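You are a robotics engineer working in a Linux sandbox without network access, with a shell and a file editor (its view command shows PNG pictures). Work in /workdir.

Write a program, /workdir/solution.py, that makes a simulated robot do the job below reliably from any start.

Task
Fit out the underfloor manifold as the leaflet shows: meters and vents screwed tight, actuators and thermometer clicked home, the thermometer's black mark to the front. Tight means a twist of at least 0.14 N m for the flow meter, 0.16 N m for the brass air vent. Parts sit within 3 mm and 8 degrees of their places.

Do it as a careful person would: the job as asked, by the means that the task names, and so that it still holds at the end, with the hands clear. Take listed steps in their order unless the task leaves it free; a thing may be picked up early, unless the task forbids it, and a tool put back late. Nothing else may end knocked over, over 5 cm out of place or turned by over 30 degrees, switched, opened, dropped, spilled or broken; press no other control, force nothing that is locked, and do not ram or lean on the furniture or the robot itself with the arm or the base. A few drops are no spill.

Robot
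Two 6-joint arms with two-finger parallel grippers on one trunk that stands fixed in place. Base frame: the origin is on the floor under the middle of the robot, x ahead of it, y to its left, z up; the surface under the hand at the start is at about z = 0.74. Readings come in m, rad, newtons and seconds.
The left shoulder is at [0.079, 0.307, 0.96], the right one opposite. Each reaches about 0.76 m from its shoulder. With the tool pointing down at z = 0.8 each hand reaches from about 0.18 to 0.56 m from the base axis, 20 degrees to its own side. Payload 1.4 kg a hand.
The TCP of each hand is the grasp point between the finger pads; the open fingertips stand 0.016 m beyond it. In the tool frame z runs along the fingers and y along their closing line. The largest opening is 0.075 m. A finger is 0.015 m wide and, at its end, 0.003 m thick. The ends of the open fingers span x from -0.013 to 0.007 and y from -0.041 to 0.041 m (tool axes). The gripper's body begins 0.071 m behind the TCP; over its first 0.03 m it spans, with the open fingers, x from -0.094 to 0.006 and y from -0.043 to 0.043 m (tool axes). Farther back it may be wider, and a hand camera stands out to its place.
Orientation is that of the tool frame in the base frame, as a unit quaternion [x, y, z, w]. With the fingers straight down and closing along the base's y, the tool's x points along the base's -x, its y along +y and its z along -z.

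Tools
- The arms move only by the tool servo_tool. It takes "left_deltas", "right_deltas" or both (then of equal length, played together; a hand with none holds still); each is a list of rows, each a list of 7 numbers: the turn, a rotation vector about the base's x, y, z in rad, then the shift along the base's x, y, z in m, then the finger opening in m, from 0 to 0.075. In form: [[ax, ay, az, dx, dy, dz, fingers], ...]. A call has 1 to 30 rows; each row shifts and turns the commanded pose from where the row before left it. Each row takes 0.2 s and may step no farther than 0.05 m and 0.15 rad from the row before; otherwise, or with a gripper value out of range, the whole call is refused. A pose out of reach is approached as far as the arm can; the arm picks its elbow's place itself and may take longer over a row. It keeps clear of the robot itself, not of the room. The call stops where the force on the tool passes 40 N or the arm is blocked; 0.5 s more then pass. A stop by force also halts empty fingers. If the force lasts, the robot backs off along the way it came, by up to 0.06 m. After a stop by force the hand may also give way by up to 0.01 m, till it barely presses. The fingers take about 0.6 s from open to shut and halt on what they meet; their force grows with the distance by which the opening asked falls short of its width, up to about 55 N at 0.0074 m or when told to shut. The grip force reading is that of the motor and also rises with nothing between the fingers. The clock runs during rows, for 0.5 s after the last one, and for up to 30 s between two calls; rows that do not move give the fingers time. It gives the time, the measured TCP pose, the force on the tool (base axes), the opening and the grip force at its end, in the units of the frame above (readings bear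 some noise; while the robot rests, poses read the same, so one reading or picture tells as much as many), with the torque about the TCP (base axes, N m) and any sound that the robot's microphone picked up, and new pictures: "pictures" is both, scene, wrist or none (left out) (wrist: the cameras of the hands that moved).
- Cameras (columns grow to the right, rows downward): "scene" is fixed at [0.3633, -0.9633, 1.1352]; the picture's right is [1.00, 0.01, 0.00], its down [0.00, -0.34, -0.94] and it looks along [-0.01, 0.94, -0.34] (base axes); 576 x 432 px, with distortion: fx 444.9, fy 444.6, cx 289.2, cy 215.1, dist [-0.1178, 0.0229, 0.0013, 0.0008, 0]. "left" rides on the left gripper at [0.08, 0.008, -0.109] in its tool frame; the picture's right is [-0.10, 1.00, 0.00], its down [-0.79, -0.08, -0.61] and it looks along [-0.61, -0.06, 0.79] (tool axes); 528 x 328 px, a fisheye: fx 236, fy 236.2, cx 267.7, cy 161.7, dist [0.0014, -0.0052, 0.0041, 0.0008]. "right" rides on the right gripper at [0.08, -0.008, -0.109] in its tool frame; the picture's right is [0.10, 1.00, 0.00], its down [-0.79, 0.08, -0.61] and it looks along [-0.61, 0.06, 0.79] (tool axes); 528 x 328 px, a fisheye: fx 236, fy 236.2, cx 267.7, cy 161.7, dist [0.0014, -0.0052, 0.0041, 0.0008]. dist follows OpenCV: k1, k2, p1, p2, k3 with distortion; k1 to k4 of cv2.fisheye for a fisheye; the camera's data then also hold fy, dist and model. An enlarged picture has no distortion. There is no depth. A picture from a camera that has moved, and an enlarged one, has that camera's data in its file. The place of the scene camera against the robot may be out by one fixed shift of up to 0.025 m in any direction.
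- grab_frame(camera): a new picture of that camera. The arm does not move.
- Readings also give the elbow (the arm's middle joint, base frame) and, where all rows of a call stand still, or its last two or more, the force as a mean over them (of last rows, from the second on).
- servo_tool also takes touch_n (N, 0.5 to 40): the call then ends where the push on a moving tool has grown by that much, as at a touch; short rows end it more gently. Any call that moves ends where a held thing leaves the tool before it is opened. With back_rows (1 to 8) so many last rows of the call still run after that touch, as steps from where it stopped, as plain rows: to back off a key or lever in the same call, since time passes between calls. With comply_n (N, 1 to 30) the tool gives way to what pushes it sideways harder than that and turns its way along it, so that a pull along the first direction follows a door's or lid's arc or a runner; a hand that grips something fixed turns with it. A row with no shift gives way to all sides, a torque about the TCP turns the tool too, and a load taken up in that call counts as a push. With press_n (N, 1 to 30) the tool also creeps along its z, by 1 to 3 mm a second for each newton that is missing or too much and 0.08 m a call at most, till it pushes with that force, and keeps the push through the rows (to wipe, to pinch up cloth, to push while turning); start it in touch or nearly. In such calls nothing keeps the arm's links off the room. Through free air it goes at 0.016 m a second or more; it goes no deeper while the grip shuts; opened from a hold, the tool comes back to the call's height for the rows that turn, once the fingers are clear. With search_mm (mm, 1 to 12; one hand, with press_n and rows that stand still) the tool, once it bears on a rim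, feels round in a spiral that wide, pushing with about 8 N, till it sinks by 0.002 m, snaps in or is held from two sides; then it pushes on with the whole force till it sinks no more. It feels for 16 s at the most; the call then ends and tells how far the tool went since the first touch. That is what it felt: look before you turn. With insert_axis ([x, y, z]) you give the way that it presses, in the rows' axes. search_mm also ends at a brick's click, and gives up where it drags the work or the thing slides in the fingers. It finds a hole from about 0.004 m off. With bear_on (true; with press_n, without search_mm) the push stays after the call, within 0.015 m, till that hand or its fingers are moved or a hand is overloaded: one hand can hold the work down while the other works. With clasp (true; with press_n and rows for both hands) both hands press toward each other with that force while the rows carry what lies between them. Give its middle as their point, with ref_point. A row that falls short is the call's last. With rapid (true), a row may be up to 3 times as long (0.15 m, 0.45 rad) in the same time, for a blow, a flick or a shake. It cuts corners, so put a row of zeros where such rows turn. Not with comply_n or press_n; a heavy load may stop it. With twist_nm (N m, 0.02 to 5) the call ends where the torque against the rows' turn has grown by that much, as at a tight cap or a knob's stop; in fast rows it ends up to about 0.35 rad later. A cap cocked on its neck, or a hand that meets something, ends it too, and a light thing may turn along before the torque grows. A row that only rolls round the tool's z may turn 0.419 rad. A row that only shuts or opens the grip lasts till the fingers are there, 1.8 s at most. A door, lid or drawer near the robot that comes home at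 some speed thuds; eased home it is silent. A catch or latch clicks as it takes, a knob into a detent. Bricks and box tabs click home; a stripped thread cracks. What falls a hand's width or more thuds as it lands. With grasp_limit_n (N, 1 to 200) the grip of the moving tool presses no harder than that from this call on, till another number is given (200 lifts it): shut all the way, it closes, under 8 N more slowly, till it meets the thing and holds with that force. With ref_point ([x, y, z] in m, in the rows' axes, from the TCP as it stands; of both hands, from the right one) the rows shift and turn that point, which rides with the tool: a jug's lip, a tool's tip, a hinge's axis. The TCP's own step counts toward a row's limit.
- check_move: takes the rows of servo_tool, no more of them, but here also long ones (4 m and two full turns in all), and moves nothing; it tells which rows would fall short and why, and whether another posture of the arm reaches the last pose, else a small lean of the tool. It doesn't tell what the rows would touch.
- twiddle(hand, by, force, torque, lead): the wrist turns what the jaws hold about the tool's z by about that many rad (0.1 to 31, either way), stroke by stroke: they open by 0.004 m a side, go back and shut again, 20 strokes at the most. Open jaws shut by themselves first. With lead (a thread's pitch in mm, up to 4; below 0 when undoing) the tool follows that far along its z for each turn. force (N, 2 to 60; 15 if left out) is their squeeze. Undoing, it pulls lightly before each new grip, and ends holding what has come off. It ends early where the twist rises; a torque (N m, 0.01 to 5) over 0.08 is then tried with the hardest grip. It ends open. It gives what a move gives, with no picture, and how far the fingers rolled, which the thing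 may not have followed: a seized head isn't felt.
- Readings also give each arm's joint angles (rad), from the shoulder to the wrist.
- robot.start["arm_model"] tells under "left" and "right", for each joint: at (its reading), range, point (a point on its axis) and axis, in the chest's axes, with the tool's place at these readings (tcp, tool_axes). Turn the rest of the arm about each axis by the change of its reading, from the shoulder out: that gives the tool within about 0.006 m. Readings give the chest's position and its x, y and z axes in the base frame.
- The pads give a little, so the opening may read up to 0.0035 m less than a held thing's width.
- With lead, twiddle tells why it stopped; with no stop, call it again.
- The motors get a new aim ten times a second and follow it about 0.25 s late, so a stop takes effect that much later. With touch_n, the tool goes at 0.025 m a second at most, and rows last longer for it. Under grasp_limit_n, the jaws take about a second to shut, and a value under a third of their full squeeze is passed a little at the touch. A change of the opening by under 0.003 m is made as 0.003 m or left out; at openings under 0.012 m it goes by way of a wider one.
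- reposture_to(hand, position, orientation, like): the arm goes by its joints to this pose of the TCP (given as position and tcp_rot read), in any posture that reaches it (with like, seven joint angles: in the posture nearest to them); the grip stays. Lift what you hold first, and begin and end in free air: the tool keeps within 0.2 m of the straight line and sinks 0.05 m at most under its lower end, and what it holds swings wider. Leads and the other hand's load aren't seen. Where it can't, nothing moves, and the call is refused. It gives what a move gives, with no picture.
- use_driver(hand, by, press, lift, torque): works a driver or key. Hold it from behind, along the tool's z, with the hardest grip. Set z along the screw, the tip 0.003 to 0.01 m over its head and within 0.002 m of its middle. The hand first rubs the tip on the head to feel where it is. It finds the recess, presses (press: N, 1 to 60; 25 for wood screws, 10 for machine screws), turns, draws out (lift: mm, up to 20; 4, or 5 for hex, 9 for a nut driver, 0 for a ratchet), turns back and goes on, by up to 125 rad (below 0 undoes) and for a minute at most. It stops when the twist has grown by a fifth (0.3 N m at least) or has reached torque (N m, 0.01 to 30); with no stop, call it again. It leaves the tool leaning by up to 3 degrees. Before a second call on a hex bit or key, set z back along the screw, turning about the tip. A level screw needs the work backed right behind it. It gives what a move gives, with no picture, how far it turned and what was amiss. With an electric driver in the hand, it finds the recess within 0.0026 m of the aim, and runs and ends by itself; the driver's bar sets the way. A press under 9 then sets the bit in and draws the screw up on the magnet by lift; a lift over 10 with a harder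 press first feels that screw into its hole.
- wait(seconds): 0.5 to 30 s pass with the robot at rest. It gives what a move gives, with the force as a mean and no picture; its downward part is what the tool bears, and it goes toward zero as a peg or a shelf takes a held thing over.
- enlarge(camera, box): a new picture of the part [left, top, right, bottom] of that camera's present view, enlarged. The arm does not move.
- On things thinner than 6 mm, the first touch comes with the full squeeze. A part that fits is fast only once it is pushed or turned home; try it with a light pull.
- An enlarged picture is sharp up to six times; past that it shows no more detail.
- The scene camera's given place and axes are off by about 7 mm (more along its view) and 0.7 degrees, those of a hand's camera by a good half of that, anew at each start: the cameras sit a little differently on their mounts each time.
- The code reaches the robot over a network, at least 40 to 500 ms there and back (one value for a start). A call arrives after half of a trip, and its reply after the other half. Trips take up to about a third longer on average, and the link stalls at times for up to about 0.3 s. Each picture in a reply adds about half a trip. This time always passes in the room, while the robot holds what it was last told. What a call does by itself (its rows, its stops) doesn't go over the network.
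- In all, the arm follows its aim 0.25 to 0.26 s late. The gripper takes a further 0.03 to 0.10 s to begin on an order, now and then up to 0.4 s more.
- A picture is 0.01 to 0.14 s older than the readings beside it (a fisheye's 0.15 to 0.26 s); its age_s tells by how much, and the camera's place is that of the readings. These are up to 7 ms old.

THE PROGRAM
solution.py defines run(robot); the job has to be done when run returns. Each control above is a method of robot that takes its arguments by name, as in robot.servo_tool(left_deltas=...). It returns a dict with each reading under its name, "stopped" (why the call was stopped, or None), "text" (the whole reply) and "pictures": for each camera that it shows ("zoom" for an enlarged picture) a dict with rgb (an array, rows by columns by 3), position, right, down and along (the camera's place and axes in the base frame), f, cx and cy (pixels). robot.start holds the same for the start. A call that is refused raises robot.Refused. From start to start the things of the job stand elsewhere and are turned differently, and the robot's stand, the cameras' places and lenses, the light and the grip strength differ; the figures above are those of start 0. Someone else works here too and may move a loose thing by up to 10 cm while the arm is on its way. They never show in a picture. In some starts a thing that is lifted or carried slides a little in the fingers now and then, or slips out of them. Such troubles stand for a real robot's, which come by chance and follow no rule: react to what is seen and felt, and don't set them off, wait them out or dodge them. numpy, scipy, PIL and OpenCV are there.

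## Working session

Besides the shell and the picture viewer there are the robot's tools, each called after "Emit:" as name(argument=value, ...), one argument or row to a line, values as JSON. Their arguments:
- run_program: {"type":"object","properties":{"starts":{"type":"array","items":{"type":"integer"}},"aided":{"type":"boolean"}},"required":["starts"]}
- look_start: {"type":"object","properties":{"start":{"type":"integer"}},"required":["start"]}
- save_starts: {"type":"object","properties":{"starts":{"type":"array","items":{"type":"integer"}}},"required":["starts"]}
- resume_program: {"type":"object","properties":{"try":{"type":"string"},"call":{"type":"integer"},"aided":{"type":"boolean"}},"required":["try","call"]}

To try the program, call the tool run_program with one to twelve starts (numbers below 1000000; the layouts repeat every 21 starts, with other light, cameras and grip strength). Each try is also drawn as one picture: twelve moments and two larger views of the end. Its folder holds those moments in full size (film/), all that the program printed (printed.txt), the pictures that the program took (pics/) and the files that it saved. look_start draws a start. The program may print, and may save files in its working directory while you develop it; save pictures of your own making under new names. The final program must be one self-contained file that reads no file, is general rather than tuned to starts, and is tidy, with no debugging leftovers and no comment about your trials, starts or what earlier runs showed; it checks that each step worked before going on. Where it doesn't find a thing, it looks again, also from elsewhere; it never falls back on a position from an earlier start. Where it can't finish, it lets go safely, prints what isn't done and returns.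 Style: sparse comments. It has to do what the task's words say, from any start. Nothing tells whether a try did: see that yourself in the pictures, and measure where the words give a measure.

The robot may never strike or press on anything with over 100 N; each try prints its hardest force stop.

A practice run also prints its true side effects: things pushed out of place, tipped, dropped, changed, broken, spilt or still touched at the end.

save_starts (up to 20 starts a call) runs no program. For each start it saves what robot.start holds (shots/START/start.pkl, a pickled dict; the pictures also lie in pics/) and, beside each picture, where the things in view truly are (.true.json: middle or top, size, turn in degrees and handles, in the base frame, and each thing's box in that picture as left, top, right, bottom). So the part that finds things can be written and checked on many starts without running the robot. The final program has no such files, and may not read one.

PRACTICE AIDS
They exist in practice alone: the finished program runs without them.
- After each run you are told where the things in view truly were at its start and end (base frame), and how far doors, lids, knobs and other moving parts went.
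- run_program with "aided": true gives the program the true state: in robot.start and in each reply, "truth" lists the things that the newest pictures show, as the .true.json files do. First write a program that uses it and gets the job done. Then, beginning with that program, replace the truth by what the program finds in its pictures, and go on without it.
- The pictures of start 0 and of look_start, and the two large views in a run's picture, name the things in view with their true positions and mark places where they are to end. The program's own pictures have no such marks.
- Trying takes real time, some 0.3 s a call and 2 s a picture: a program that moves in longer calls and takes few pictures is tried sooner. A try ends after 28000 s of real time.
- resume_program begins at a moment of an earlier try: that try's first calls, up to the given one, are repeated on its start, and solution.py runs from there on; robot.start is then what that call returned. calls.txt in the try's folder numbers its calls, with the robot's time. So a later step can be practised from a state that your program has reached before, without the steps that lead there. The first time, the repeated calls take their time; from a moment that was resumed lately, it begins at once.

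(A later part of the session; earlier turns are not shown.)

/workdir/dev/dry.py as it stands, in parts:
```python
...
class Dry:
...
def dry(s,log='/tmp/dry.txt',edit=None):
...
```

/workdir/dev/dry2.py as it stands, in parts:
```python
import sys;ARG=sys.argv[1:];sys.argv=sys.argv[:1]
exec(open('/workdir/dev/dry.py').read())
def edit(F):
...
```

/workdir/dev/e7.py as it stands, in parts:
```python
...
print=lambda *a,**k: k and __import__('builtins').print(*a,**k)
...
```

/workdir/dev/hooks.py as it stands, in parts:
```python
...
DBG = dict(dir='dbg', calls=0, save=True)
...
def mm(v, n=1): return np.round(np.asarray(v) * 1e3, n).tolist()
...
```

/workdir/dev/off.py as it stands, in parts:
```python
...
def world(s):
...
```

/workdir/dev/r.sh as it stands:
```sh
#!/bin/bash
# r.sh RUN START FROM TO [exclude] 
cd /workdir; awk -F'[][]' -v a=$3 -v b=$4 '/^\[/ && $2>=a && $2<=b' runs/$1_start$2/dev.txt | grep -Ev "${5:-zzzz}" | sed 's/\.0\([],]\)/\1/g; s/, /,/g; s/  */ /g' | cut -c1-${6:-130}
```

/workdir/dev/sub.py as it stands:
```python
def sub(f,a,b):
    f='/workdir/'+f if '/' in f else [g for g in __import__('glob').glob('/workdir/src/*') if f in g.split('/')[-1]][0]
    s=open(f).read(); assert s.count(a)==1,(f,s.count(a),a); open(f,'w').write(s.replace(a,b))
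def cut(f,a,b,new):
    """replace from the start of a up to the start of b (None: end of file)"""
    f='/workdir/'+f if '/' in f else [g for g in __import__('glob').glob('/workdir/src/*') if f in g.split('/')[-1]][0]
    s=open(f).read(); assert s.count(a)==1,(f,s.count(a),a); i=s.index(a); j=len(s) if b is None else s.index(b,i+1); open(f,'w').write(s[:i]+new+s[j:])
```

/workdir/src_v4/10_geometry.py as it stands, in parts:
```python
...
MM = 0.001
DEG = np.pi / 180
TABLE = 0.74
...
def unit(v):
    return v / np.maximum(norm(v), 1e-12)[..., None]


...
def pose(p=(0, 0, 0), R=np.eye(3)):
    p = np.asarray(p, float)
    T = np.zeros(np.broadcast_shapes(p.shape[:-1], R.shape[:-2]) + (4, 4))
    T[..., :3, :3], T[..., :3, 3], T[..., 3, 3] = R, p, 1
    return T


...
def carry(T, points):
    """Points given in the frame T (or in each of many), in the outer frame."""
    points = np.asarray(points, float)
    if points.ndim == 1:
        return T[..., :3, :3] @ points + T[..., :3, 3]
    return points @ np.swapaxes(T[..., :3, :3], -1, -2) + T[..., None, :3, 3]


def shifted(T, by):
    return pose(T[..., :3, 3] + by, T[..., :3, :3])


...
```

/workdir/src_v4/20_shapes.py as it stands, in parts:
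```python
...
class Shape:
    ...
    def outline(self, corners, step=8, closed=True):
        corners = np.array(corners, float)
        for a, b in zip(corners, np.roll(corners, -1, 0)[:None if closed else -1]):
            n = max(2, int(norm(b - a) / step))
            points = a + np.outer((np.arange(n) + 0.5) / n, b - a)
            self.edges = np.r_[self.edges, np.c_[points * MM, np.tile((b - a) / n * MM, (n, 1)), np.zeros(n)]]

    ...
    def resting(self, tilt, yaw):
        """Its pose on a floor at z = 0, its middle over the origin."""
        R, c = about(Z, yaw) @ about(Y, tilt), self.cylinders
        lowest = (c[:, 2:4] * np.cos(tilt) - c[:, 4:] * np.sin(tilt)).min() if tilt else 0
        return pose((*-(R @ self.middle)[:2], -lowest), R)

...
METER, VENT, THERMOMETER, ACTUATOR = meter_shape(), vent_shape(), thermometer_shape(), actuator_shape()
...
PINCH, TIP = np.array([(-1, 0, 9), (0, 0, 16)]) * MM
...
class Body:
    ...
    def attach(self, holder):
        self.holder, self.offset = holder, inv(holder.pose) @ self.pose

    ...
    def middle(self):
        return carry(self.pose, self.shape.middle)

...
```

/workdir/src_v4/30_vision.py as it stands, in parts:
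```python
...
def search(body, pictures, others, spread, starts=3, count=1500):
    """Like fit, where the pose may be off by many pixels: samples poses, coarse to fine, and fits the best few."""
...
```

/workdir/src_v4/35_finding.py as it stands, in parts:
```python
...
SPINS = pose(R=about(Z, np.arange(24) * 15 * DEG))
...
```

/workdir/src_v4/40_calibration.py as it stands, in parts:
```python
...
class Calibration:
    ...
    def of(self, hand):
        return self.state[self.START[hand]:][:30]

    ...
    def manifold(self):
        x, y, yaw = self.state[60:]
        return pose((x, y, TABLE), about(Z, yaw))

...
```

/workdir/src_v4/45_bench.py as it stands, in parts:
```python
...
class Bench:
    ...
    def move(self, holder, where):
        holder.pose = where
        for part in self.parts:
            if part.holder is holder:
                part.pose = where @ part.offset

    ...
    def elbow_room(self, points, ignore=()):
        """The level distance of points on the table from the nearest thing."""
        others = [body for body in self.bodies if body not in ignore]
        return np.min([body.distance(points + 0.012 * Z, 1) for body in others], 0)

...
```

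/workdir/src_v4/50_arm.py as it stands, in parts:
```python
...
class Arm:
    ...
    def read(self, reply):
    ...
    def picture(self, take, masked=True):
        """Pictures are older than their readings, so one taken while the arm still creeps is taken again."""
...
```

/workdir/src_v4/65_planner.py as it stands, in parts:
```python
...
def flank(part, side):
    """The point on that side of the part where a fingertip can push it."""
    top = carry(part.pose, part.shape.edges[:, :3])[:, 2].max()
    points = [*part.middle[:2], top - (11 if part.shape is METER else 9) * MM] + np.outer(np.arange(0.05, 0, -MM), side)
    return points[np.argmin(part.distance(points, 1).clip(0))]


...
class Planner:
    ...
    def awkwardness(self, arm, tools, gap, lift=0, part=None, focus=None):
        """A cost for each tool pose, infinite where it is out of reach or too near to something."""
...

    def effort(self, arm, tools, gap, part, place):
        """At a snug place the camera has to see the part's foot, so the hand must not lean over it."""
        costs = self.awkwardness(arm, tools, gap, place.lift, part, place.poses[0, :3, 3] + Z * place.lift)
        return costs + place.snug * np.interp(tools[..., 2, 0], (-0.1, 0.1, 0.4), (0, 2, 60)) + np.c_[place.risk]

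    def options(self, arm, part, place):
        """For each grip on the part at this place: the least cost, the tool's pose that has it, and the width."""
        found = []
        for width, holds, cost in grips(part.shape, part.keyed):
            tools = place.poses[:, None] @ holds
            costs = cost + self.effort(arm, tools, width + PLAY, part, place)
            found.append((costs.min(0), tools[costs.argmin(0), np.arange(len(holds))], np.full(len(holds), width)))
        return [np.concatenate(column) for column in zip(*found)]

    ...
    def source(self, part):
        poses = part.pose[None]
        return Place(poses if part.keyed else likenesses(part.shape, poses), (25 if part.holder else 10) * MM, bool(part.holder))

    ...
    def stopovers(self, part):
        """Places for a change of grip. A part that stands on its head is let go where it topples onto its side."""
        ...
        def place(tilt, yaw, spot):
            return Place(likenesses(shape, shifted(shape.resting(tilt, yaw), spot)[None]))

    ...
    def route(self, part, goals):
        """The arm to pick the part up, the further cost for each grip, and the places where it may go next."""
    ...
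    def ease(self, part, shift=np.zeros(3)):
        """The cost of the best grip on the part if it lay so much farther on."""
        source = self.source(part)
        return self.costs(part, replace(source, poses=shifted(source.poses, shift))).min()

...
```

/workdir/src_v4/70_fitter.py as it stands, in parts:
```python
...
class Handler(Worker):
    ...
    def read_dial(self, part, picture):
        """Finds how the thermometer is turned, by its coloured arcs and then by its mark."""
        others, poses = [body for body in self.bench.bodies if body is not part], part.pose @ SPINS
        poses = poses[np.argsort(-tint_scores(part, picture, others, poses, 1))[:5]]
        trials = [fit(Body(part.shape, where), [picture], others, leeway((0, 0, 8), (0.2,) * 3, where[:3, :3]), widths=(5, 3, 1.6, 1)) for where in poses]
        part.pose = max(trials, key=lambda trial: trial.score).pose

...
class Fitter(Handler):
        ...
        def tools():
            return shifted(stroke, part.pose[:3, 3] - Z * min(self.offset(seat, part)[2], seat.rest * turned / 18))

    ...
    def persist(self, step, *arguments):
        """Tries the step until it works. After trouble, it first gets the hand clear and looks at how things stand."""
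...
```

```bash
cd /workdir && dev/r.sh 024 16 739 880 | head -90; ls runs/024_start16 runs/024_start16/dbg | head -20; ls runs/024_start16/pics | head -3
```

```text
[739] hunt#249 flow meter s=0.68 c=0.81 n=214 at [540,294,755] tilt 97
[739] * stock - meter(L97 az179)@[558,292,751] + meter(L97 az-174)@[508,290,750]
[739] * TROUBLE the flow meter has moved
[740] send 2 lag [0.5,-0.5,-1.8] [-0.6,-0.3,0.6] F [1,0.36,-1.17] T [0.01,-0.03,-0.06] gap 13.6/0N
[741] send 3 lag [0.5,0,-0.1] [-0.3,0.1,0.5] F [0.8,1.2,-1.1] T [0.01,0.03,-0.01] gap 13.6/0N
[742] send 5 lag [4.7,1.2,-1.6] [-0.1,-0.7,0.6] F [0.5,0.4,-0.9] T [0,-0.01,-0.01] gap 13.6/0N
[742] * shove meter(L97 az-174)@[508,290,750] l [457,296,765] az 7 lean 37 room 72 [30,0,0]
[743] send 14 lag [1.7,-1.8,0.2] [-1.1,0,0.6] F [-0.09,0.15,1.16] T [-0.02,0.06,0.02] gap 0.0/0N
[745] fit#250 manifold s=0.57 n=383 u=0 d=[-0.8,-0.4,-0.8] [-0,0.1,-0]
[745] fit#251 locking collar s=0.61 n=95 u=0 d=[1.1,0,-0.1] [0,0,-0]
[746] fit#252 flow meter s=0.64 n=214 u=0 d=[-1.3,0.2,0.7] [0,-0.1,0]
[747] send 2 lag [0.9,-2,0.3] [-0.9,0.2,0.8] F [0.1,0,0.9] T [-0.02,0.03,0] gap 0.0/0N
[748] send 2 lag [0.8,-1.9,0.8] [-0.8,0.4,0.5] F [0.3,0.4,1.2] T [-0.02,0.01,-0.02] gap 0.0/0N
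[749] send 2 lag [-0.2,-1.6,1.2] [-0.7,0.3,0.6] F [0.1,0.3,1.1] T [-0.05,0.01,0.01] gap 0.0/0N
[750] send 2 lag [-0.9,-1,0.2] [-0.6,0.5,0.5] F [-0.2,-0.7,1.5] T [-0.02,0,0] gap 0.0/0N
[750] feel left -2.0 lag [-0.9,-1,0.2] [-0.6,0.5,0.5] F [-0.2,-0.7,1.5] T [-0.02,0,0] gap 0.0/0N
[751] send 2 lag [-0.5,-0.8,-0.1] [-0.6,0.4,0.5] F [-1.2,-0.6,2.1] T [-0.01,0.07,0.01] gap 0.0/0N
[752] send 2 lag [-0.2,-1.3,0.2] [-0.6,0.1,0.4] F [-1.5,-0.2,1] T [0.02,0.03,-0.01] gap 0.0/0N
[753] send 2 lag [0.5,-0.6,0.2] [-0.6,0.2,0.5] F [-1.1,0,1] T [0.01,0.06,-0.01] gap 0.0/0N
[754] send 2 lag [1.6,-0.3,1.8] [-0.6,0,0.5] F [1.2,0,1.1] T [-0.02,0.03,0] gap 0.0/0N
[755] send 2 lag [0.7,-0.4,1.8] [-0.6,0,0.5] F [-0.1,0.4,2.2] T [-0.03,0.05,-0.04] gap 0.0/0N
[755] feel left -0.3 lag [0.7,-0.4,1.8] [-0.6,0,0.5] F [-0.1,0.4,2.2] T [-0.03,0.05,-0.04] gap 0.0/0N
[756] send 8 lag [3.7,0.2,3.5] [0,-1.2,-0.3] F [-2.6,0.5,2.3] T [-0.01,-0.06,-0.01] gap 0.0/0N
[757] send 5 lag [3.7,0.7,-1.3] [0.2,-1.2,-0.2] F [-0.3,-0.3,-1.5] T [0.04,0,-0.01] gap 0.0/0N
[759] fit#253 manifold s=0.55 n=326 u=0 d=[0.4,0.1,0.3] [0,-0.1,-0.1]
[760] fit#254 flow meter s=0.35 n=221 u=10 d=[-19.1,1.5,-0.2] [-0,0.2,1.5]
[760] * TROUBLE the flow meter is not where it was
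[761] send 2 lag [2.2,0.9,-1.9] [0.1,-0.6,-0.1] F [-0.08,0.18,-1.17] T [0.01,-0.04,-0.02] gap 13.6/0N
[762] send 3 lag [0.4,-0.1,-0.4] [-0,-0.1,0.1] F [0.1,0.2,0.7] T [0,0.03,-0.07] gap 13.6/0N
[763] send 5 lag [2.2,0.6,-0.8] [0.2,-1.2,0.1] F [-0.4,-0.1,-1.3] T [0.03,-0.04,0.03] gap 13.6/0N
[764] send 9 lag [3.5,-0.9,-1.3] [-0.4,-0.7,0.6] F [0.06,0.51,-0.39] T [0.02,-0.02,0.04] gap 78.1/0N
[766] fit#255 manifold s=0.56 n=567 u=0 d=[-0.4,-0.6,0.1] [0,-0,-0.1]
[767] hunt#256 flow meter s=0.67 c=0.81 n=217 at [540,295,756] tilt 97
[767] stock - + meter(L97 az-172)@[509,291,750]
[767] * shove meter(L97 az-172)@[509,291,750] l [460,296,765] az 7 lean 37 room 73 [30,0,0]
[768] send 10 lag [-0.5,2.4,1.1] [0.7,-0.1,0.2] F [-0.36,0,0.94] T [0.03,0.01,-0.01] gap 0.0/33N
[770] fit#257 manifold s=0.57 n=386 u=3 d=[1,1.9,-1.1] [0,0.1,0.2]
[770] fit#258 locking collar s=0.57 n=95 u=0 d=[-0.5,0.9,-0.3] [-0,0,0]
[771] fit#259 flow meter s=0.64 n=220 u=0 d=[-0.9,0.6,0.6] [0,-0.2,-0.3]
[772] send 2 lag [-0.8,0.9,1.3] [0.4,0.3,0.1] F [0.8,0.4,1.2] T [0.01,0.02,-0.03] gap 0.0/33N
[773] send 2 lag [-0.7,1.5,0.4] [0.5,0.3,0.2] F [0.6,-0.2,0.4] T [0.03,0.03,0.03] gap 0.0/33N
[774] send 2 lag [-1.4,1.2,-0] [0.4,0.5,0.1] F [-0.5,0.8,0.4] T [0,0.04,0.02] gap 0.0/33N
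[775] send 2 lag [-1.3,1.4,0.2] [0.4,0.5,0.1] F [-0.1,-1.2,1.1] T [0.03,0.05,-0.01] gap 0.0/33N
[775] feel left -0.7 lag [-1.3,1.4,0.2] [0.4,0.5,0.1] F [-0.1,-1.2,1.1] T [0.03,0.05,-0.01] gap 0.0/33N
[776] send 2 lag [-1.3,1.2,-0.7] [0.4,0.6,0.1] F [-0.9,-0.5,1.4] T [0.01,0.02,-0.01] gap 0.0/33N
[777] send 2 lag [-0.8,1.2,-0.3] [0.5,0.4,0.1] F [-0.3,1,0.9] T [-0.03,0.04,0.03] gap 0.0/33N
[778] send 2 lag [-0.3,1.2,-0.4] [0.5,0.3,0.2] F [-0.7,-0.1,0.9] T [0.02,0.07,0.02] gap 0.0/33N
[779] send 2 lag [0.4,1.4,0.6] [0.5,0.4,0.2] F [0.7,-0.5,1.3] T [0.03,0.05,0.01] gap 0.0/34N
[780] send 2 lag [-0.6,1.3,0] [0.5,0.4,0.2] F [-0.1,0.1,0.5] T [0.02,0.04,-0.03] gap 0.0/33N
[780] feel left -0.8 lag [-0.6,1.3,0] [0.5,0.4,0.2] F [-0.1,0.1,0.5] T [0.02,0.04,-0.03] gap 0.0/33N
[781] send 8 lag [2.4,2.4,2.6] [0.4,-1.1,-0.2] F [-1.1,0,1.6] T [0.03,-0.04,-0.04] gap 0.0/33N
[782] send 4 lag [2,1.9,-1] [0.4,-1,-0.1] F [0.7,0.3,-0.5] T [0.01,-0.01,-0.01] gap 0.0/33N
[784] fit#260 manifold s=0.57 n=300 u=2 d=[-1.2,-1.1,1] [-0.1,0,-0.1]
[785] fit#261 flow meter s=0.34 n=220 u=10 d=[-19.4,-0.4,-0.2] [0,-0.3,0]
[785] * TROUBLE the flow meter is not where it was
[786] send 2 lag [-0.4,0.2,-1.3] [0.2,-0.2,-0] F [1.2,0.55,-1.41] T [-0.01,0.01,0] gap 13.6/0N
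[787] send 3 lag [-0.1,-0.2,-0.5] [-0,0.1,-0.1] F [0.3,0.7,-1.1] T [-0.04,0.01,-0.04] gap 13.6/0N
[788] send 5 lag [2.9,1.6,-0.7] [0.2,-0.9,0] F [0.2,-0.7,-1.6] T [0.03,-0.03,-0.03] gap 13.6/0N
[789] send 9 lag [3,-2,0.7] [-0.4,-0.4,0.5] F [-0.1,0.32,-0.83] T [-0.01,-0.01,-0.01] gap 78.2/0N
[791] fit#262 manifold s=0.55 n=572 u=1 d=[0.1,-0.8,0.2] [0,-0.1,-0.1]
[792] hunt#263 flow meter s=0.68 c=0.78 n=217 at [540,295,756] tilt 97
[792] stock - + meter(L97 az-172)@[509,290,750]
[792] * shove meter(L97 az-172)@[509,290,750] l [460,296,765] az 7 lean 37 room 73 [30,0,0]
[793] send 10 lag [-1.4,3.4,-0.4] [0.9,0.3,0] F [-0.29,-0.52,0.76] T [0.05,0.01,-0.01] gap 15.6/0N
[796] fit#264 manifold s=0.59 n=387 u=1 d=[0.8,1.1,-0.9] [0,0,0.1]
[796] fit#265 locking collar s=0.55 n=94 u=0 d=[0.3,-0.5,0.1] [-0,0,0]
[797] fit#266 flow meter s=0.65 n=217 u=0 d=[-0.7,0.4,0.6] [0,-0.2,-0.3]
[798] send 2 lag [-1.6,2.1,0.4] [0.3,0.5,-0.3] F [0.5,-0.2,0.8] T [-0.01,0.03,0.01] gap 0.0/29N
[799] send 2 lag [-1.6,1.3,1.7] [0.1,0.2,-0.1] F [-0.1,-0.2,1.6] T [0.02,0.02,0.01] gap 0.0/30N
[800] send 2 lag [-2.2,0.7,0.4] [-0,0.4,-0] F [-0.9,0.6,1.5] T [0.04,0.02,-0.03] gap 0.0/29N
[801] send 2 lag [-2,0.5,1.1] [0,0.3,-0] F [-1,0.3,0.8] T [0,0.03,-0.01] gap 0.0/29N
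[801] feel left -0.3 lag [-2,0.5,1.1] [0,0.3,-0] F [-1,0.3,0.8] T [0,0.03,-0.01] gap 0.0/29N
[802] send 2 lag [-2.1,0.6,0.7] [-0,0.3,0] F [-1.7,0,2.2] T [0,0.01,-0.02] gap 0.0/28N
[803] send 2 lag [-1.9,0.4,0.2] [0,0.3,-0] F [-0.3,0.5,1] T [0.01,0.07,-0.05] gap 0.0/29N
[804] send 2 lag [-1.6,0.7,0.7] [0,0.3,0] F [-1.4,-0.1,0.5] T [0.02,-0.02,-0.02] gap 0.0/28N
[805] send 2 lag [-1.3,0.2,-0.1] [0,0.3,-0] F [-2.2,-0.2,1.9] T [0.04,0.04,-0.02] gap 0.0/29N
[805] feel left -1.1 lag [-1.3,0.2,-0.1] [0,0.3,-0] F [-2.2,-0.2,1.9] T [0.04,0.04,-0.02] gap 0.0/29N
[806] send 8 lag [2.4,1.6,2.7] [0.3,-1.1,-0.4] F [-2.9,1.3,3.1] T [-0.01,-0.04,-0.02] gap 0.0/29N
[807] send 4 lag [1.1,0.5,-1.1] [0.2,-0.9,-0.4] F [-0.3,0.1,-2.1] T [0.02,-0.07,-0.01] gap 0.0/29N
[809] fit#267 manifold s=0.57 n=318 u=0 d=[-0.5,-0.5,0.2] [-0,0.1,-0]
[810] fit#268 flow meter s=0.34 n=219 u=10 d=[-19.7,0.6,-0.3] [-0,0.1,0.7]
[810] * TROUBLE the flow meter is not where it was
[811] send 2 lag [-0.7,-0.1,-2.1] [0.1,-0.3,-0.4] F [0.5,0.18,-1.66] T [0.01,-0.01,-0.02] gap 13.6/0N
[812] send 3 lag [0.5,0.3,0] [0,-0.1,-0] F [0,0.3,0.1] T [0,-0.03,-0.01] gap 13.6/0N
[813] send 5 lag [1.3,1.2,-0.8] [0.1,-0.6,0.1] F [-0.3,0.4,-1.6] T [0.02,-0.06,-0.01] gap 13.6/0N
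[814] send 9 lag [0.3,-0.1,-0.1] [-0.5,-0.4,0.3] F [0.27,-0.03,-0.55] T [-0.03,-0.03,0.03] gap 78.2/0N
[815] fit#269 manifold s=0.55 n=574 u=0 d=[-0,-0.8,0.4] [-0,-0.1,-0.1]
[816] hunt#270 flow meter s=0.68 c=0.82 n=215 at [540,296,756] tilt 97
[816] stock - + meter(L97 az-171)@[509,291,750]
[817] send 11 lag [-0.8,0,4.2] [-0.2,0.1,-0.7] F [-0.19,0.29,0.29] T [-0.03,0.02,-0.02] gap 57.4/0N
runs/024_start16:
calls.txt
dbg
dev.txt
film
film.png
log.pkl
pics
printed.txt
solution.py

runs/024_start16/dbg:
0001.jpg
0002.jpg
0003.jpg
0004.jpg
0005.jpg
0006.jpg
0007.jpg
0008.jpg
000_left.json
000_left.png
000_right.json
```

```bash
cd /workdir && dev/r.sh 024 16 1438 1700 'send|feel|fit#[0-9]+ (manifold|lock|adap|actu|rack|finger)' | head -60; echo ======; dev/r.sh 024 7 1729 2380 'send|feel|fit#' | head -70
```

```text
[1438] ! servo_tool stopped=None ['heard: thud']
[1438] * DROP thermometer row 7 of 14 at [493,244,919]
[1440] * TRUTH [[522,305,753]]
[1441] scene#437
[1442] * TROUBLE the thermometer slipped out of the fingers
[1449] hunt#439 thermometer s=0.16 c=0.88 n=149 at [445,-30,793] tilt 180
[1450] hunt#440 thermometer s=0.22 c=0.67 n=274 at [737,180,766] tilt 89
[1451] hunt#441 thermometer s=0.24 c=0.67 n=287 at [554,291,762] tilt 91
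[1452] hunt#442 thermometer s=0.25 c=1.00 n=148 at [722,88,781] tilt 179
[1453] hunt#443 thermometer s=0.25 c=1.00 n=148 at [724,88,783] tilt 179
[1454] hunt#444 thermometer s=0.24 c=0.75 n=93 at [442,189,786] tilt 180
[1458] hunt#446 thermometer s=0.08 c=1.00 n=133 at [229,40,773] tilt 179
[1459] hunt#447 thermometer s=0.28 c=0.44 n=200 at [497,-38,777] tilt 90
[1460] hunt#448 thermometer s=0.24 c=0.67 n=289 at [559,290,756] tilt 91
[1461] hunt#449 thermometer s=0.27 c=1.00 n=148 at [730,226,778] tilt 178
[1462] hunt#450 thermometer s=0.42 c=0.91 n=41 at [367,-40,789] tilt 180
[1463] hunt#451 thermometer s=0.22 c=0.80 n=145 at [815,268,757] tilt 89
[1467] hunt#453 adapter ring s=0.57 c=0.74 n=120 at [627,-253,738] tilt 0
[1468] hunt#454 thermometer s=0.23 c=0.67 n=242 at [429,-62,780] tilt 89
[1469] hunt#455 thermometer s=0.29 c=1.00 n=147 at [729,90,775] tilt 179
[1470] hunt#456 thermometer s=0.71 c=1.00 n=282 at [509,310,744] tilt 48
[1470] stock - + thermometer(L48 az-27)@[521,305,753]
[1470] * shove thermometer(L48 az-27)@[521,305,753] l [495,330,781] az 18 lean 19 room 91 [42,-42,0]
[1474] fit#458 thermometer s=0.57 n=97 u=0 d=[-0.1,-0,-0.1] [0.4,0.6,-0.7]
[1475] fit#459 thermometer s=0.55 n=169 u=0 d=[0.5,-0.5,0] [-0.1,-0.2,-0.1]
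[1475] * TROUBLE the thermometer is not where it was
[1482] hunt#461 thermometer s=0.31 c=0.80 n=56 at [369,-36,791] tilt 180
[1483] hunt#462 thermometer s=0.19 c=0.65 n=148 at [507,318,757] tilt 90
[1484] hunt#463 thermometer s=0.17 c=0.67 n=225 at [465,214,757] tilt 50
[1485] hunt#464 thermometer s=0.24 c=0.88 n=75 at [440,-28,791] tilt 179
[1486] hunt#465 thermometer s=0.22 c=1.00 n=141 at [698,233,756] tilt 90
[1487] hunt#466 thermometer s=0.23 c=0.69 n=98 at [335,191,779] tilt 90
[1491] hunt#468 thermometer s=0.69 c=1.00 n=277 at [509,310,740] tilt 48
[1491] stock - + thermometer(L48 az-27)@[519,304,753]
[1495] hunt#470 adapter ring s=0.68 c=0.94 n=104 at [399,661,740] tilt 0
[1498] fit#472 thermometer s=0.55 n=140 u=0 d=[2.3,0.6,0.1] [-0.3,-0.5,0.5]
[1499] fit#473 thermometer s=0.71 n=253 u=0 d=[-0.1,0.2,0] [0.3,0.7,-0.1]
[1499] * take thermometer(L48 az-27)@[521,305,753] l [529,303,768] az -41 lean 6 room 9
[1506] grasp 39.9 lag [-0.2,0.7,2.6] [0,0.1,-0.2] F [0.29,0.06,1.1] T [0.04,0.07,-0.01] gap 40.1/24N
[1509] fit#474 thermometer s=0.59 n=229 u=1 d=[0.3,-0,-0.8] [0.2,-0.1,-0.3]
[1509] dial -32.3
[1509] grip True [22.9,0.4,24.7] tilt [-45.5,-0.3]
[1509] * insert thermometer l [472,210,876] az -28 lean 53 room 74
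[1512] fit#476 thermometer s=0.76 n=234 u=1 d=[-0.1,0.1,-0.8] [1.3,1.8,-0]
[1512] dial 29.7
[1512] grip True [23.6,0.4,25.1] tilt [-46.8,-0.7]
[1512] sight [-2.3,-2.5,38.2] tilt [2.1,-1.9]
[1518] fit#478 thermometer s=0.78 n=231 u=0 d=[0.1,-0.1,-0] [0.1,0,-0]
[1518] dial 29.8
[1518] grip True [23.6,0.4,25.2] tilt [-46.8,-0.7]
[1518] sight [1.1,-0.1,23.9] tilt [0.1,0]
[1531] fit#480 thermometer s=0.57 n=140 u=5 d=[-0.2,0.1,3.7] [1.6,2.9,-0.1]
[1531] dial 73.7
[1531] grip True [20.6,0.3,23] tilt [-48.6,-0.7]
[1531] sight [3,4.5,12.8] tilt [1.1,-0.2]
[1536] fit#482 thermometer s=0.57 n=165 u=0 d=[-0.6,0.2,-0.9] [0.3,0.6,-0]
[1536] dial 89.1
[1536] grip True [21.7,0.3,23] tilt [-49,-0.6]
[1536] sight [-0.8,-2.2,23.8] tilt [1.5,-0.4]
[1548] fit#484 thermometer s=0.57 n=158 u=0 d=[0.5,-0.3,-0.2] [-0,-0.2,0]
======
[1729] * DROP thermometer row 1 of 14 at [577,358,835]
[1731] * TRUTH [[578,436,779]]
[1732] scene#624
[1733] * TROUBLE the thermometer slipped out of the fingers
[1740] hunt#626 thermometer s=0.42 c=0.94 n=148 at [584,443,800] tilt 179
[1740] hunt#627 thermometer s=0.68 c=1.00 n=282 at [575,434,763] tilt 0
[1740] stock - + thermometer@[569,440,761]
[1747] hunt#630 flow meter s=0.15 c=0.50 n=168 at [644,697,742] tilt 95
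[1754] * take thermometer@[587,437,762] l [583,436,782] az 14 lean 15 room 11
[1763] grasp 39.9 lag [3.2,0.8,4] [0.2,-0.9,-0] F [-0.14,0.1,0.82] T [0.01,-0.02,0.02] gap 37.9/22N
[1767] dial -6.7
[1767] grip True [3.6,0.2,-33.2] tilt [16.1,0]
[1767] * TROUBLE the thermometer sits awkwardly in the fingers
[1771] dial -66.7
[1771] grip True [3.5,0.2,-33] tilt [16.3,0]
[1775] hunt#652 flow meter s=0.15 c=0.50 n=224 at [606,698,753] tilt 96
[1779] hunt#654 flow meter s=0.13 c=0.45 n=188 at [640,689,754] tilt 95
[1783] hunt#656 flow meter s=0.15 c=1.00 n=46 at [660,693,755] tilt 95
[1783] * put_down l [385,300,759] az 0 lean -10 room 67 -> thermometer(L153 az180)@[380,300,778]
[1787] dial -156.2
[1787] grip True [4.1,0.2,-33.8] tilt [15.7,0.1]
[1797] * TROUBLE the thermometer is not where it was
[1803] hunt#663 flow meter s=0.23 c=0.53 n=160 at [725,694,751] tilt 94
[1804] hunt#664 flow meter s=0.05 c=0.40 n=191 at [534,433,772] tilt 95
[1804] hunt#665 flow meter s=0.01 c=0.25 n=229 at [500,434,754] tilt 0
[1805] hunt#666 thermometer s=0.66 c=1.00 n=290 at [362,302,743] tilt 48
[1805] stock - + thermometer(L48 az-0)@[374,302,753]
[1809] hunt#668 flow meter s=0.03 c=0.58 n=88 at [499,411,774] tilt 95
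[1809] hunt#669 flow meter s=0.01 c=0.23 n=154 at [499,434,755] tilt 0
[1813] hunt#671 flow meter s=0.00 c=0.47 n=85 at [598,343,774] tilt 95
[1814] hunt#672 flow meter s=0.03 c=0.38 n=194 at [528,424,774] tilt 95
[1814] hunt#673 flow meter s=0.01 c=0.16 n=227 at [500,434,755] tilt 0
[1819] * take thermometer(L47 az-1)@[375,301,753] l [381,301,765] az 2 lean 20 room 76
[1826] grasp 39.9 lag [-0.6,-0.1,-0.2] [0,-0.1,0.2] F [0.04,-0.06,0.93] T [-0.01,0.01,-0.03] gap 40.3/23N
[1830] dial 82.3
[1830] grip True [25.5,-0,15.2] tilt [-53.2,0.7]
[1830] * insert thermometer l [502,135,872] az -9 lean 68 room 70
[1833] dial 179.6
[1833] grip True [26.2,-0.1,15] tilt [-53.8,0.8]
[1833] sight [-1.4,-0.3,36.4] tilt [1.9,-1]
[1839] dial 119.7
[1839] grip True [26.5,-0.1,14.6] tilt [-53.9,1]
[1839] sight [-0.4,-1,23.2] tilt [0.6,-0.1]
[1850] dial 165.3
[1850] grip True [26.2,-0.2,13.6] tilt [-55.2,1.1]
[1850] sight [0.5,2.3,15.8] tilt [2.8,-0]
[1856] dial -104.6
[1856] grip True [26.3,-0.2,13.4] tilt [-55.4,1.2]
[1856] sight [-0.7,-1,23.1] tilt [1.1,0.1]
[1869] dial 15.6
[1869] grip True [26.4,-0.3,13.1] tilt [-55.6,1.3]
[1869] sight [-0.1,1,11.3] tilt [-0.7,0.7]
[1875] dial 89.6
[1875] grip True [26.2,-0.3,13.4] tilt [-55.6,1.3]
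[1875] sight [1.5,-1.5,23] tilt [1,-0.2]
[1892] grip False [26.2,-0.3,13.4] tilt [-55.6,1.3]
[1892] * TROUBLE the thermometer is askew in the fingers
[1897] dial 164.6
[1897] grip True [26.5,-0.3,12.8] tilt [-55.6,1.4]
[1901] hunt#706 flow meter s=0.02 c=0.41 n=181 at [580,379,774] tilt 95
[1902] hunt#707 flow meter s=0.31 c=0.62 n=148 at [573,698,753] tilt 96
[1909] hunt#710 actuator s=0.30 c=0.58 n=172 at [425,-255,765] tilt 94
[1910] hunt#711 adapter ring s=0.62 c=0.84 n=104 at [366,-390,740] tilt 0
[1910] * insert thermometer l [502,140,871] az -54 lean 76 room 66
[1913] dial -13.8
[1913] grip True [26.4,-0.3,13] tilt [-55.6,1.4]
[1913] sight [0.1,-0.4,39.1] tilt [1,0.3]
[1918] dial -179.8
[1918] grip True [26.3,-0.3,13.2] tilt [-55.6,1.4]
[1918] sight [-1.3,2.1,24.5] tilt [-0.8,-0.3]
```

```bash
cd /workdir && grep -n -B1 -A4 "def keyed\|def upright" src/20_shapes.py; for r in 019 020 022 023 024; do grep -h "insert thermometer" runs/${r}_*/dev.txt | sed 's/.*lean \([-0-9]*\).*/\1/' | tr '\n' ' '; echo; done; sed -n 1,200p dev/dry.py | cut -c1-260
```

```text
308-    @property
309:    def upright(self):
310-        return self.pose[2, 2] > 0.9
311-
312-    @property
313:    def keyed(self):
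314-        return self.shape is THERMOMETER and self.upright
315-
316-    def covers(self, points, margin=0):
317-        return (np.abs(carry(inv(self.pose), points)[..., :2]) < self.shape.high[:2] + margin).all(-1)
7 7 15 22 7 15 15 22 
15 8 8 15 15 8 7 
8 7 7 7 22 7 7 8 
7 45 15 7 76 45 15 8 75 22 
23 37 16 8 53 15 45 15 68 76 78 
exec(open('/workdir/dev/off.py').read())
class Dry:
    class Refused(Exception): pass
    def __init__(s,F): s.F=F;s.aim={a.name:a.aim for a in F.arms};s.t=0;s.width=0;s.turned=0;s.mode=None;s.start=F.arms[0].robot.start
    def servo_tool(s,**k):
        DBG['calls']+=1
        a=s.F.arms['left_deltas' in k];n=a.name;rows=np.array(k[n+'_deltas']);assert len(rows)<=30 and norm(rows[:,:3]).max()<=.15 and norm(rows[:,3:6]).max()<=.05,rows
        for r in rows: s.aim[n]=nudged(s.aim[n],r[:6])
        s.t+=.2*len(rows)+.7;q,sp=inverse(a.base,s.aim[n]);g=rows[-1,6];r=dict(a.reply)
        if sp<0 or (q<JOINT_LOW).any() or (q>JOINT_HIGH).any(): dlog('* LIMIT',dg(q,0),mm(sp))
        if g==0 and s.mode=='screw': s.turned-=rows[:,2].sum()
        r.update({'time_s':s.t,'stopped':None,'text':'heard: snap' if s.mode=='press' else '',n+'_position':s.aim[n][:3,3],n+'_joint angles':[-a.side*q[0],q[1],0,q[2],q[3],a.side*q[4]+np.pi/2,-a.side*q[5]],
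          n+'_finger_gap':g or s.width/1.043,n+'_torque':[0,0,.3 if s.turned>18 and g==0 else .03]});return r
    def pic(s,n):
        a=s.F.arms[n=='left'];C=s.aim[n]@a.mount;return dict(a.lens,position=C[:3,3],right=C[:3,0],down=C[:3,1],along=C[:3,2])
    def grab_frame(s,camera): DBG['calls']+=1;s.t+=.4;return dict(text='',pictures={camera:s.pic(camera)})
    def enlarge(s,camera,box): DBG['calls']+=1;s.t+=.4;return dict(text='',pictures=dict(zoom=s.pic(camera)))
search=fit=lambda body,*a,**k:Fit(body.pose,.7,200,np.zeros((6,6)),np.zeros(6))
tint_scores=lambda b,p,o,poses,g:np.ones(poses.shape[:-2])
suspects=lambda *a:[]
Bench.chart=lambda *a:None
def _mode(name):
    f=getattr(Fitter,name)
    def g(s,seat):
        R=s.arms[0].robot;R.mode,R.turned=name,0
        try: return f(s,seat)
        finally: R.mode=None
    setattr(Fitter,name,g)
_mode('screw');_mode('press')
_g=Arm.grasp
Arm.grasp=lambda a,w,*f:(setattr(a.robot,'width',w),_g(a,w,*f))[1]
def dry(s,log='/tmp/dry.txt',edit=None):
    F=world(s);R=Dry(F);b=F.bench;rng=np.random.default_rng(s);DBG['log']=log;open(log,'w');DBG['calls']=0
    for sh in (ACTUATOR,COLLAR,RING):
        while len(b.of(sh))<4:
            p=np.array([rng.uniform(.35,.69),rng.uniform(-.4,-.15),TABLE])
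            if b.elbow_room(p[None])[0]>.05: b.parts.append(Body(sh,shifted(sh.resting(93*DEG*(sh is ACTUATOR and rng.random()<.6),rng.uniform(0,7)),p)))
    for a in F.arms: a.robot=R
    if edit: edit(F)
    t=time.time();F.work();F.persist(F.withdraw)
    print(s,'done',sum(x.done for x in F.seats),'sim %.0f calls %d cpu %.0f'%(R.t,DBG['calls'],time.time()-t),{k:open(log).read().count(k) for k in('put_down','TROUBLE','LIMIT')});return F
if __name__=='__main__':
    for s in sys.argv[1:]: dry(int(s),'/tmp/dry%s.txt'%s)
```

```bash
cd /workdir && for f in runs/02[34]_*/dev.txt; do echo $f; grep -E "insert thermometer|^\[[0-9]+\] dial|take thermo|TROUBLE.*thermo|DONE thermo|put_down.*thermo" $f | sed -E 's/^\[[0-9]+\] //; s/\* //; s/thermometer//g; s/room [0-9]+//; s/\[[^]]*\]//g; s/dial //; s/  */ /g' | tr '\n' ';' | cut -c1-900; echo; done
```

```text
runs/023_start10/dev.txt
take @ l az 50 lean 8 ;insert l az 56 lean 7 ;TROUBLE the slipped out of the fingers;TROUBLE there is no way to get at the ;TROUBLE there is no way to get at the ;TROUBLE there is no way to get at the ;take (L95 az-62)@ l az -62 lean 3 ;put_down l az 45 lean 48 -> (L50 az45)@;take (L48 az44)@ l az 45 lean -3 ;insert l az -34 lean 45 ;TROUBLE the does not sit right;take @ l az -63 lean 16 ;insert l az -80 lean 15 ;DONE t=3474 cpu=617;

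runs/023_start2/dev.txt
take @ l az 39 lean 8 ;insert l az 54 lean 7 ;TROUBLE the slipped out of the fingers;take (L46 az-89)@ l az -89 lean 29 ;insert l az 9 lean 76 ;put_down l az 45 lean 37 -> (L50 az45)@;TROUBLE the is not where it was;take (L48 az47)@ l az 49 lean -3 ;insert l az -36 lean 45 ;TROUBLE the does not sit right;take @ l az -64 lean 15 ;insert l az -97 lean 15 ;DONE t=2865 cpu=347;

runs/023_start6/dev.txt
take @ l az 57 lean 8 ;insert l az 44 lean 8 ;TROUBLE the slipped out of the fingers;TROUBLE no is to be found;TROUBLE the is not where it was;TROUBLE no is to be found;TROUBLE no is to be found;TROUBLE the is not where it was;take (L87 az96)@ l az 96 lean -12 ;insert l az -1 lean 75 ;TROUBLE the does not sit right;

runs/023_start8/dev.txt
take @ l az -7 lean 22 ;insert l az -16 lean 22 ;TROUBLE the slipped out of the fingers;take @ l az 44 lean 23 ;take @ l az -16 lean 23 ;take @ l az -31 lean 23 ;

runs/024_start12/dev.txt
take @ l az -35 lean 22 ;insert l az -59 lean 23 ;TROUBLE the slipped out of the fingers;take (L48 az-85)@ l az -82 lean -11 ;insert l az -41 lean 37 ;TROUBLE the does not sit right;take @ l az -13 lean 15 ;insert l az -73 lean 16 ;DONE t=3854 cpu=720;

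runs/024_start16/dev.txt
take @ l az 57 lean 8 ;insert l az 46 lean 8 ;TROUBLE the slipped out of the fingers;TROUBLE the is not where it was;take (L48 az-27)@ l az -41 lean 6 ;insert l az -28 lean 53 ;TROUBLE the does not sit right;TROUBLE the has moved;TROUBLE there is no way to get at the ;TROUBLE there is no way to get at the ;TROUBLE there is no way to get at the ;

runs/024_start3/dev.txt
take @ l az 80 lean 15 ;insert l az 40 lean 15 ;TROUBLE the slipped out of the fingers;take (L48 az-8)@ l az -10 lean -3 ;insert l az -50 lean 45 ;DONE t=2647 cpu=300;

runs/024_start7/dev.txt
take @ l az 74 lean 15 ;insert l az 36 lean 15 ;TROUBLE the slipped out of the fingers;take @ l az 14 lean 15 ;TROUBLE the sits awkwardly in the fingers;put_down l az 0 lean -10 -> (L153 az180)@;TROUBLE the is not where it was;take (L47 az-1)@ l az 2 lean 20 ;insert l az -9 lean 68 ;TROUBLE the is askew in the fingers;insert l az -54 lean 76 ;TROUBLE the is askew in the fingers;insert l az -54 lean 78 ;TROUBLE the does not go in;put_down l az 44 lean 30 -> (L50 az45)@;TROUBLE the is not where it was;
```

```bash
cd /workdir && cat > /tmp/a.py <<'E'
import re,glob,collections
G=collections.defaultdict(list)
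for f in sorted(glob.glob('/workdir/runs/02[134]_*/dev.txt')):
    cur=None
    for l in open(f):
        m=re.search(r'\* insert ([a-z ]+) [lr] .*lean (-?\d+)',l)
        if m: cur=[m[1],int(m[2]),0];continue
        if cur and '] sight' in l: cur[2]+=1
        m=re.search(r'\* (DONE|TROUBLE) (.*)',l)
        if m and cur:
            if 'slipped' not in l and cur[1]>35: G[cur[0]].append((cur[1],cur[2]//2,'' if m[1]=='DONE' else ' '.join(m[2].replace(cur[0],'').split()[1:4])))
            cur=None
for k,v in G.items(): print(k,'; '.join('%d:%d %s'%x for x in sorted(v)))
E
python /tmp/a.py
```

```text
flow meter 73:0 ; 74:0 ; 74:0 ; 74:0 ; 75:0 ; 75:0 ; 75:0 ; 75:0 ; 75:0 ; 75:0 ; 75:0 ; 75:0 ; 75:0 ; 75:0 has slid in; 76:0 ; 77:0 has not stayed
air vent 37:0 ; 67:0 ; 67:0 ; 68:0 ; 75:0 ; 75:0 ; 75:0 ; 76:0 ; 76:0 ; 76:0 
thermometer 37:0 does not sit; 45:0 ; 45:0 does not sit; 45:0 does not sit; 52:0 does not sit; 53:0 does not sit; 68:0 is askew in; 75:0 does not sit; 76:0 is askew in; 76:0 manifold is not; 77:0 is askew in; 78:0 does not go
adapter ring 38:0 ; 40:0 ; 60:0 has slid in; 75:0 ; 75:0 ; 75:0 ; 76:0 ; 77:0 
actuator 44:0 ; 45:0 ; 60:0 ; 60:0 ; 60:0 ; 67:0 ; 68:0 ; 74:0 ; 74:0 ; 74:0 ; 75:0 ; 75:0 ; 75:0 ; 75:0 ; 75:0 ; 75:0 ; 75:0 ; 75:0 ; 75:0 ; 75:0 ; 75:0 ; 76:0 ; 76:0 
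locking collar 38:0 ; 38:0 ; 45:0 ; 45:0 ; 75:0 ; 75:0 ; 75:0 ; 75:0 
```

```bash
cd /workdir && cat > /tmp/e.py <<'E'
exec(open('/workdir/dev/sub.py').read())
cut('65_','    top = carry(part.pose, part.shape.edges','    return points[np.argmin(part.distance','''    outline = carry(part.pose, part.shape.edges[:, :3])
    top = outline[outline @ side >= min((outline @ side).max() - part.shape.radius, part.middle @ side + 0.02), 2].max()
    height = max(top - (11 if part.shape is METER else 9) * MM, outline[:, 2].min() + 4 * MM)
    points = [*part.middle[:2], height] + np.outer(np.arange(0.05, 0, -MM), side)
''')
cut('65_','    def effort(','    def options(','''    def effort(self, arm, tools, gap, part, place):
        """At a snug place the camera has to see the part's foot, and the thermometer's dial too, which limits the hand's lean."""
        costs = self.awkwardness(arm, tools, gap, place.lift, part, place.poses[0, :3, 3] + Z * place.lift)
        low = 40 * (part.shape is THERMOMETER)
        view = np.interp(tools[..., 2, 0], (-0.8, -0.71, -0.5, -0.1, 0.1, 0.4), (low, 0.05 * low, 0, 0, 2, 60))
        return costs + place.snug * view + np.c_[place.risk]

''')
sub('70_','''        others, poses = [body for body in self.bench.bodies if body is not part], part.pose @ SPINS
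''','''        if part.pose[:3, 2] @ unit(picture.eye - carry(part.pose, Z * part.shape.height)) < 0.1:
            return
        others, poses = [body for body in self.bench.bodies if body is not part], part.pose @ SPINS
''')
E
python /tmp/e.py; grep -n -A4 "^def attitude" src/10*.py
cat > dev/t9.py <<'E'
__name__='x';exec(open('/workdir/dev/dry.py').read())
s=int(sys.argv[1]);rng=np.random.default_rng(s)
for k in range(6):
    p=np.array([rng.uniform(.35,.62),rng.uniform(.31,.36),TABLE]);tilt=rng.choice([48,48,180,90]);az=rng.uniform(-180,180)
    def edit(F):
        w=F.work
        def work():
            F.persist(F.look_round);F.persist(F.draw_near);b=F.bench
            for seat in F.seats[:10]:
                seat.part=next(q for q in b.of(seat.shape) if q.holder is not b.manifold);seat.part.pose=b.manifold.pose@pose(seat.home);seat.part.attach(b.manifold);seat.done=True
            t=b.of(THERMOMETER)[0]
            while b.elbow_room(p[None],[t])[0]<.03: p[:2]=rng.uniform((.33,.2),(.65,.5))
            t.holder=None;t.pose=shifted(THERMOMETER.resting(tilt*DEG,az*DEG),p);F.ATTEMPTS=4;print(mm(p,0),tilt,round(az));F.persist(F.fit_out,F.seats[10])
        F.work=work
    dry(s,'/tmp/dry%d.txt'%s,edit)
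    print('   ',[re.sub(r'\[[^]]*\]|thermometer|room \d+|\* ','',l.strip()) for l in open('/tmp/dry%d.txt'%s) if re.search('(take|insert|put_down|shove|rake).*thermo',l)])
E
for s in 4 9; do (timeout 560 python dev/t9.py $s > /tmp/t9_$s.txt 2>&1 &) ; done; sleep 300; cat /tmp/t9_4.txt /tmp/t9_9.txt | cut -c1-420
```

```text
104:def attitude(yaw, lean):
105-    """Tool axes with a level closing line, the fingers leaning from straight down toward yaw."""
106-    return about(Z, yaw) @ about(Y, np.pi - lean)
107-
108-
[587.0, 252.0, 740.0] 90 -151
Setback: the thermometer does not sit right.
4 done 11 sim 247 calls 187 cpu 20 {'put_down': 3, 'TROUBLE': 1, 'LIMIT': 0}
    [' take (L90 az-151)@ l  az 29 lean 15 ', ' put_down l  az 90 lean -25  -> (L50 az-90)@', ' take (L50 az-90)@ l  az -90 lean -20 ', ' insert  l  az -62 lean 30 ', ' take @ l  az 73 lean 15 ', ' insert  l  az 28 lean 15 ']
[627.0, 253.0, 740.0] 90 145
Setback: the thermometer does not sit right.
4 done 11 sim 249 calls 187 cpu 20 {'put_down': 3, 'TROUBLE': 1, 'LIMIT': 0}
    [' take (L90 az145)@ l  az -35 lean 38 ', ' put_down l  az -90 lean -2  -> (L50 az90)@', ' take (L50 az90)@ l  az 90 lean -20 ', ' insert  l  az -62 lean 30 ', ' take @ l  az 73 lean 15 ', ' insert  l  az 28 lean 15 ']
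[637.0, 305.0, 740.0] 48 60
Setback: the thermometer does not sit right.
4 done 11 sim 251 calls 187 cpu 20 {'put_down': 3, 'TROUBLE': 1, 'LIMIT': 0}
    [' take (L48 az60)@ l  az -120 lean -19 ', ' put_down l  az -90 lean -18  -> (L50 az90)@', ' take (L50 az90)@ l  az 90 lean -20 ', ' insert  l  az -62 lean 30 ', ' take @ l  az 73 lean 15 ', ' insert  l  az 28 lean 15 ']
[631.0, 375.0, 740.0] 90 51
Setback: there is no way to get at the thermometer.
Setback: there is no way to get at the thermometer.
Setback: there is no way to get at the thermometer.
Setback: there is no way to get at the thermometer.
4 done 10 sim 214 calls 153 cpu 43 {'put_down': 2, 'TROUBLE': 4, 'LIMIT': 0}
    []
[613.0, 315.0, 740.0] 48 63
Setback: the thermometer does not sit right.
4 done 11 sim 250 calls 187 cpu 21 {'put_down': 3, 'TROUBLE': 1, 'LIMIT': 0}
    [' take (L48 az63)@ l  az -117 lean -12 ', ' put_down l  az -90 lean -10  -> (L50 az90)@', ' take (L50 az90)@ l  az 90 lean -20 ', ' insert  l  az -62 lean 30 ', ' take @ l  az 73 lean 15 ', ' insert  l  az 28 lean 15 ']
[636.0, 471.0, 740.0] 48 149
4 done 11 sim 180 calls 131 cpu 6 {'put_down': 2, 'TROUBLE': 0, 'LIMIT': 0}
    [' take (L48 az149)@ l  az -31 lean 48 ', ' insert  l  az 88 lean 0 ']
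[559.0, 475.0, 740.0] 48 100
Setback: the thermometer does not sit right.
9 done 11 sim 307 calls 241 cpu 13 {'put_down': 5, 'TROUBLE': 1, 'LIMIT': 0}
    [' take (L48 az100)@ l  az 90 lean -10 ', ' insert  l  az -45 lean 38 ', ' take @ l  az -15 lean 23 ', ' insert  l  az -75 lean 23 ']
[596.0, 495.0, 740.0] 180 -170
Setback: there is no way to get at the thermometer.
Setback: there is no way to get at the thermometer.
Setback: there is no way to get at the thermometer.
Setback: there is no way to get at the thermometer.
9 done 10 sim 295 calls 229 cpu 47 {'put_down': 5, 'TROUBLE': 4, 'LIMIT': 0}
    []
[580.0, 496.0, 740.0] 90 -72
Setback: the thermometer does not sit right.
9 done 11 sim 336 calls 265 cpu 22 {'put_down': 6, 'TROUBLE': 1, 'LIMIT': 0}
    [' take (L90 az-72)@ l  az 108 lean 38 ', ' put_down l  az 90 lean -3  -> (L50 az-90)@', ' take (L50 az-90)@ l  az -90 lean -20 ', ' insert  l  az -45 lean 30 ', ' take @ l  az -75 lean 15 ', ' insert  l  az -105 lean 15 ']
[483.0, 438.0, 740.0] 180 149
Setback: there is no way to get at the thermometer.
Setback: there is no way to get at the thermometer.
Setback: there is no way to get at the thermometer.
Setback: there is no way to get at the thermometer.
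9 done 10 sim 295 calls 229 cpu 51 {'put_down': 5, 'TROUBLE': 4, 'LIMIT': 0}
    []
[403.0, 313.0, 740.0] 48 167
Setback: the thermometer does not sit right.
9 done 11 sim 307 calls 241 cpu 13 {'put_down': 5, 'TROUBLE': 1, 'LIMIT': 0}
    [' take (L48 az167)@ l  az -13 lean 48 ', ' insert  l  az 60 lean 0 ', ' take @ l  az -90 lean 23 ', ' insert  l  az -60 lean 23 ']
[386.0, 321.0, 740.0] 48 -44
Setback: the thermometer does not sit right.
9 done 11 sim 305 calls 241 cpu 12 {'put_down': 5, 'TROUBLE': 1, 'LIMIT': 0}
    [' take (L48 az-44)@ l  az -44 lean -18 ', ' insert  l  az -45 lean 30 ', ' take @ l  az 45 lean 15 ', ' insert  l  az 0 lean 15 ']
```

```bash
cd /workdir && cat > dev/t10.py <<'E'
__name__='x';exec(open('/workdir/dev/dry.py').read())
F=world(9);R=Dry(F);b=F.bench;DBG['log']='/tmp/x.txt';DBG['calls']=0
print(mm(b.rack.middle,0),mm(b.manifold.middle,0),PINCH,TIP)
b.move(b.manifold,shifted(b.manifold.pose,F.HANDY-b.manifold.pose[:3,3]));b.parts=[p for p in b.parts if p.shape in(THERMOMETER,)]
t=b.of(THERMOMETER)[0];t.holder=None;P=F.planner
for p in ((.483,.438),(.596,.495),(.5,.33),(.3,-.3)):
    t.pose=shifted(THERMOMETER.resting(np.pi,0),np.r_[p,TABLE]);st=P.costs(t,P.source(t));print(p,'ease',P.ease(t),np.round(st[np.isfinite(st)],1))
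    try: a,on,pl=P.route(t,[F.place(F.seats[10],t)]);print(a.name,(st[F.arms.index(a)]+on).min())
    except Trouble as e: print(e)
    print([np.round((st+P.costs(t,s)).min(),1).item() for s in P.stopovers(t)])
E
python dev/t10.py 2>&1 | cut -c1-300
```

```text
[572.0, 331.0, 750.0] [610.0, 0.0, 800.0] [-0.001  0.     0.009] [0.    0.    0.016]
(0.483, 0.438) ease 0.617084292498697 [0.6 1.  1.5 4.8 6.1 3.2 1.6 1. ]
there is no way to get at the thermometer
[inf, inf, inf, inf, inf, inf, 1.1, inf, 1.1, 1.2, inf, inf, inf, inf, inf, inf, inf, inf, inf, inf, inf, inf, inf, inf, inf, inf, inf, inf, inf, inf, inf, inf, inf, inf]
(0.596, 0.495) ease 4.748925647171712 [4.7 8.9 5.8]
there is no way to get at the thermometer
[inf, inf, inf, inf, inf, inf, 8.9, inf, 8.9, 9.0, inf, inf, inf, inf, inf, inf, inf, inf, inf, inf, inf, inf, inf, inf, inf, inf, inf, inf, inf, inf, inf, inf, inf, inf]
(0.5, 0.33) ease inf []
there is no way to get at the thermometer
[inf, inf, inf, inf, inf, inf, inf, inf, inf, inf, inf, inf, inf, inf, inf, inf, inf, inf, inf, inf, inf, inf, inf, inf, inf, inf, inf, inf, inf, inf, inf, inf, inf, inf]
(0.3, -0.3) ease 0.4910714285714279 [0.5 0.9 1.5 5.  6.  3.1 1.5 0.9]
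there is no way to get at the thermometer
[inf, inf, inf, inf, inf, 1.0, inf, 1.0, inf, 1.0, inf, inf, inf, inf, inf, inf, inf, inf, inf, inf, inf, inf, inf, inf, inf, inf, inf, inf, inf, inf, inf, inf, inf, inf]
```

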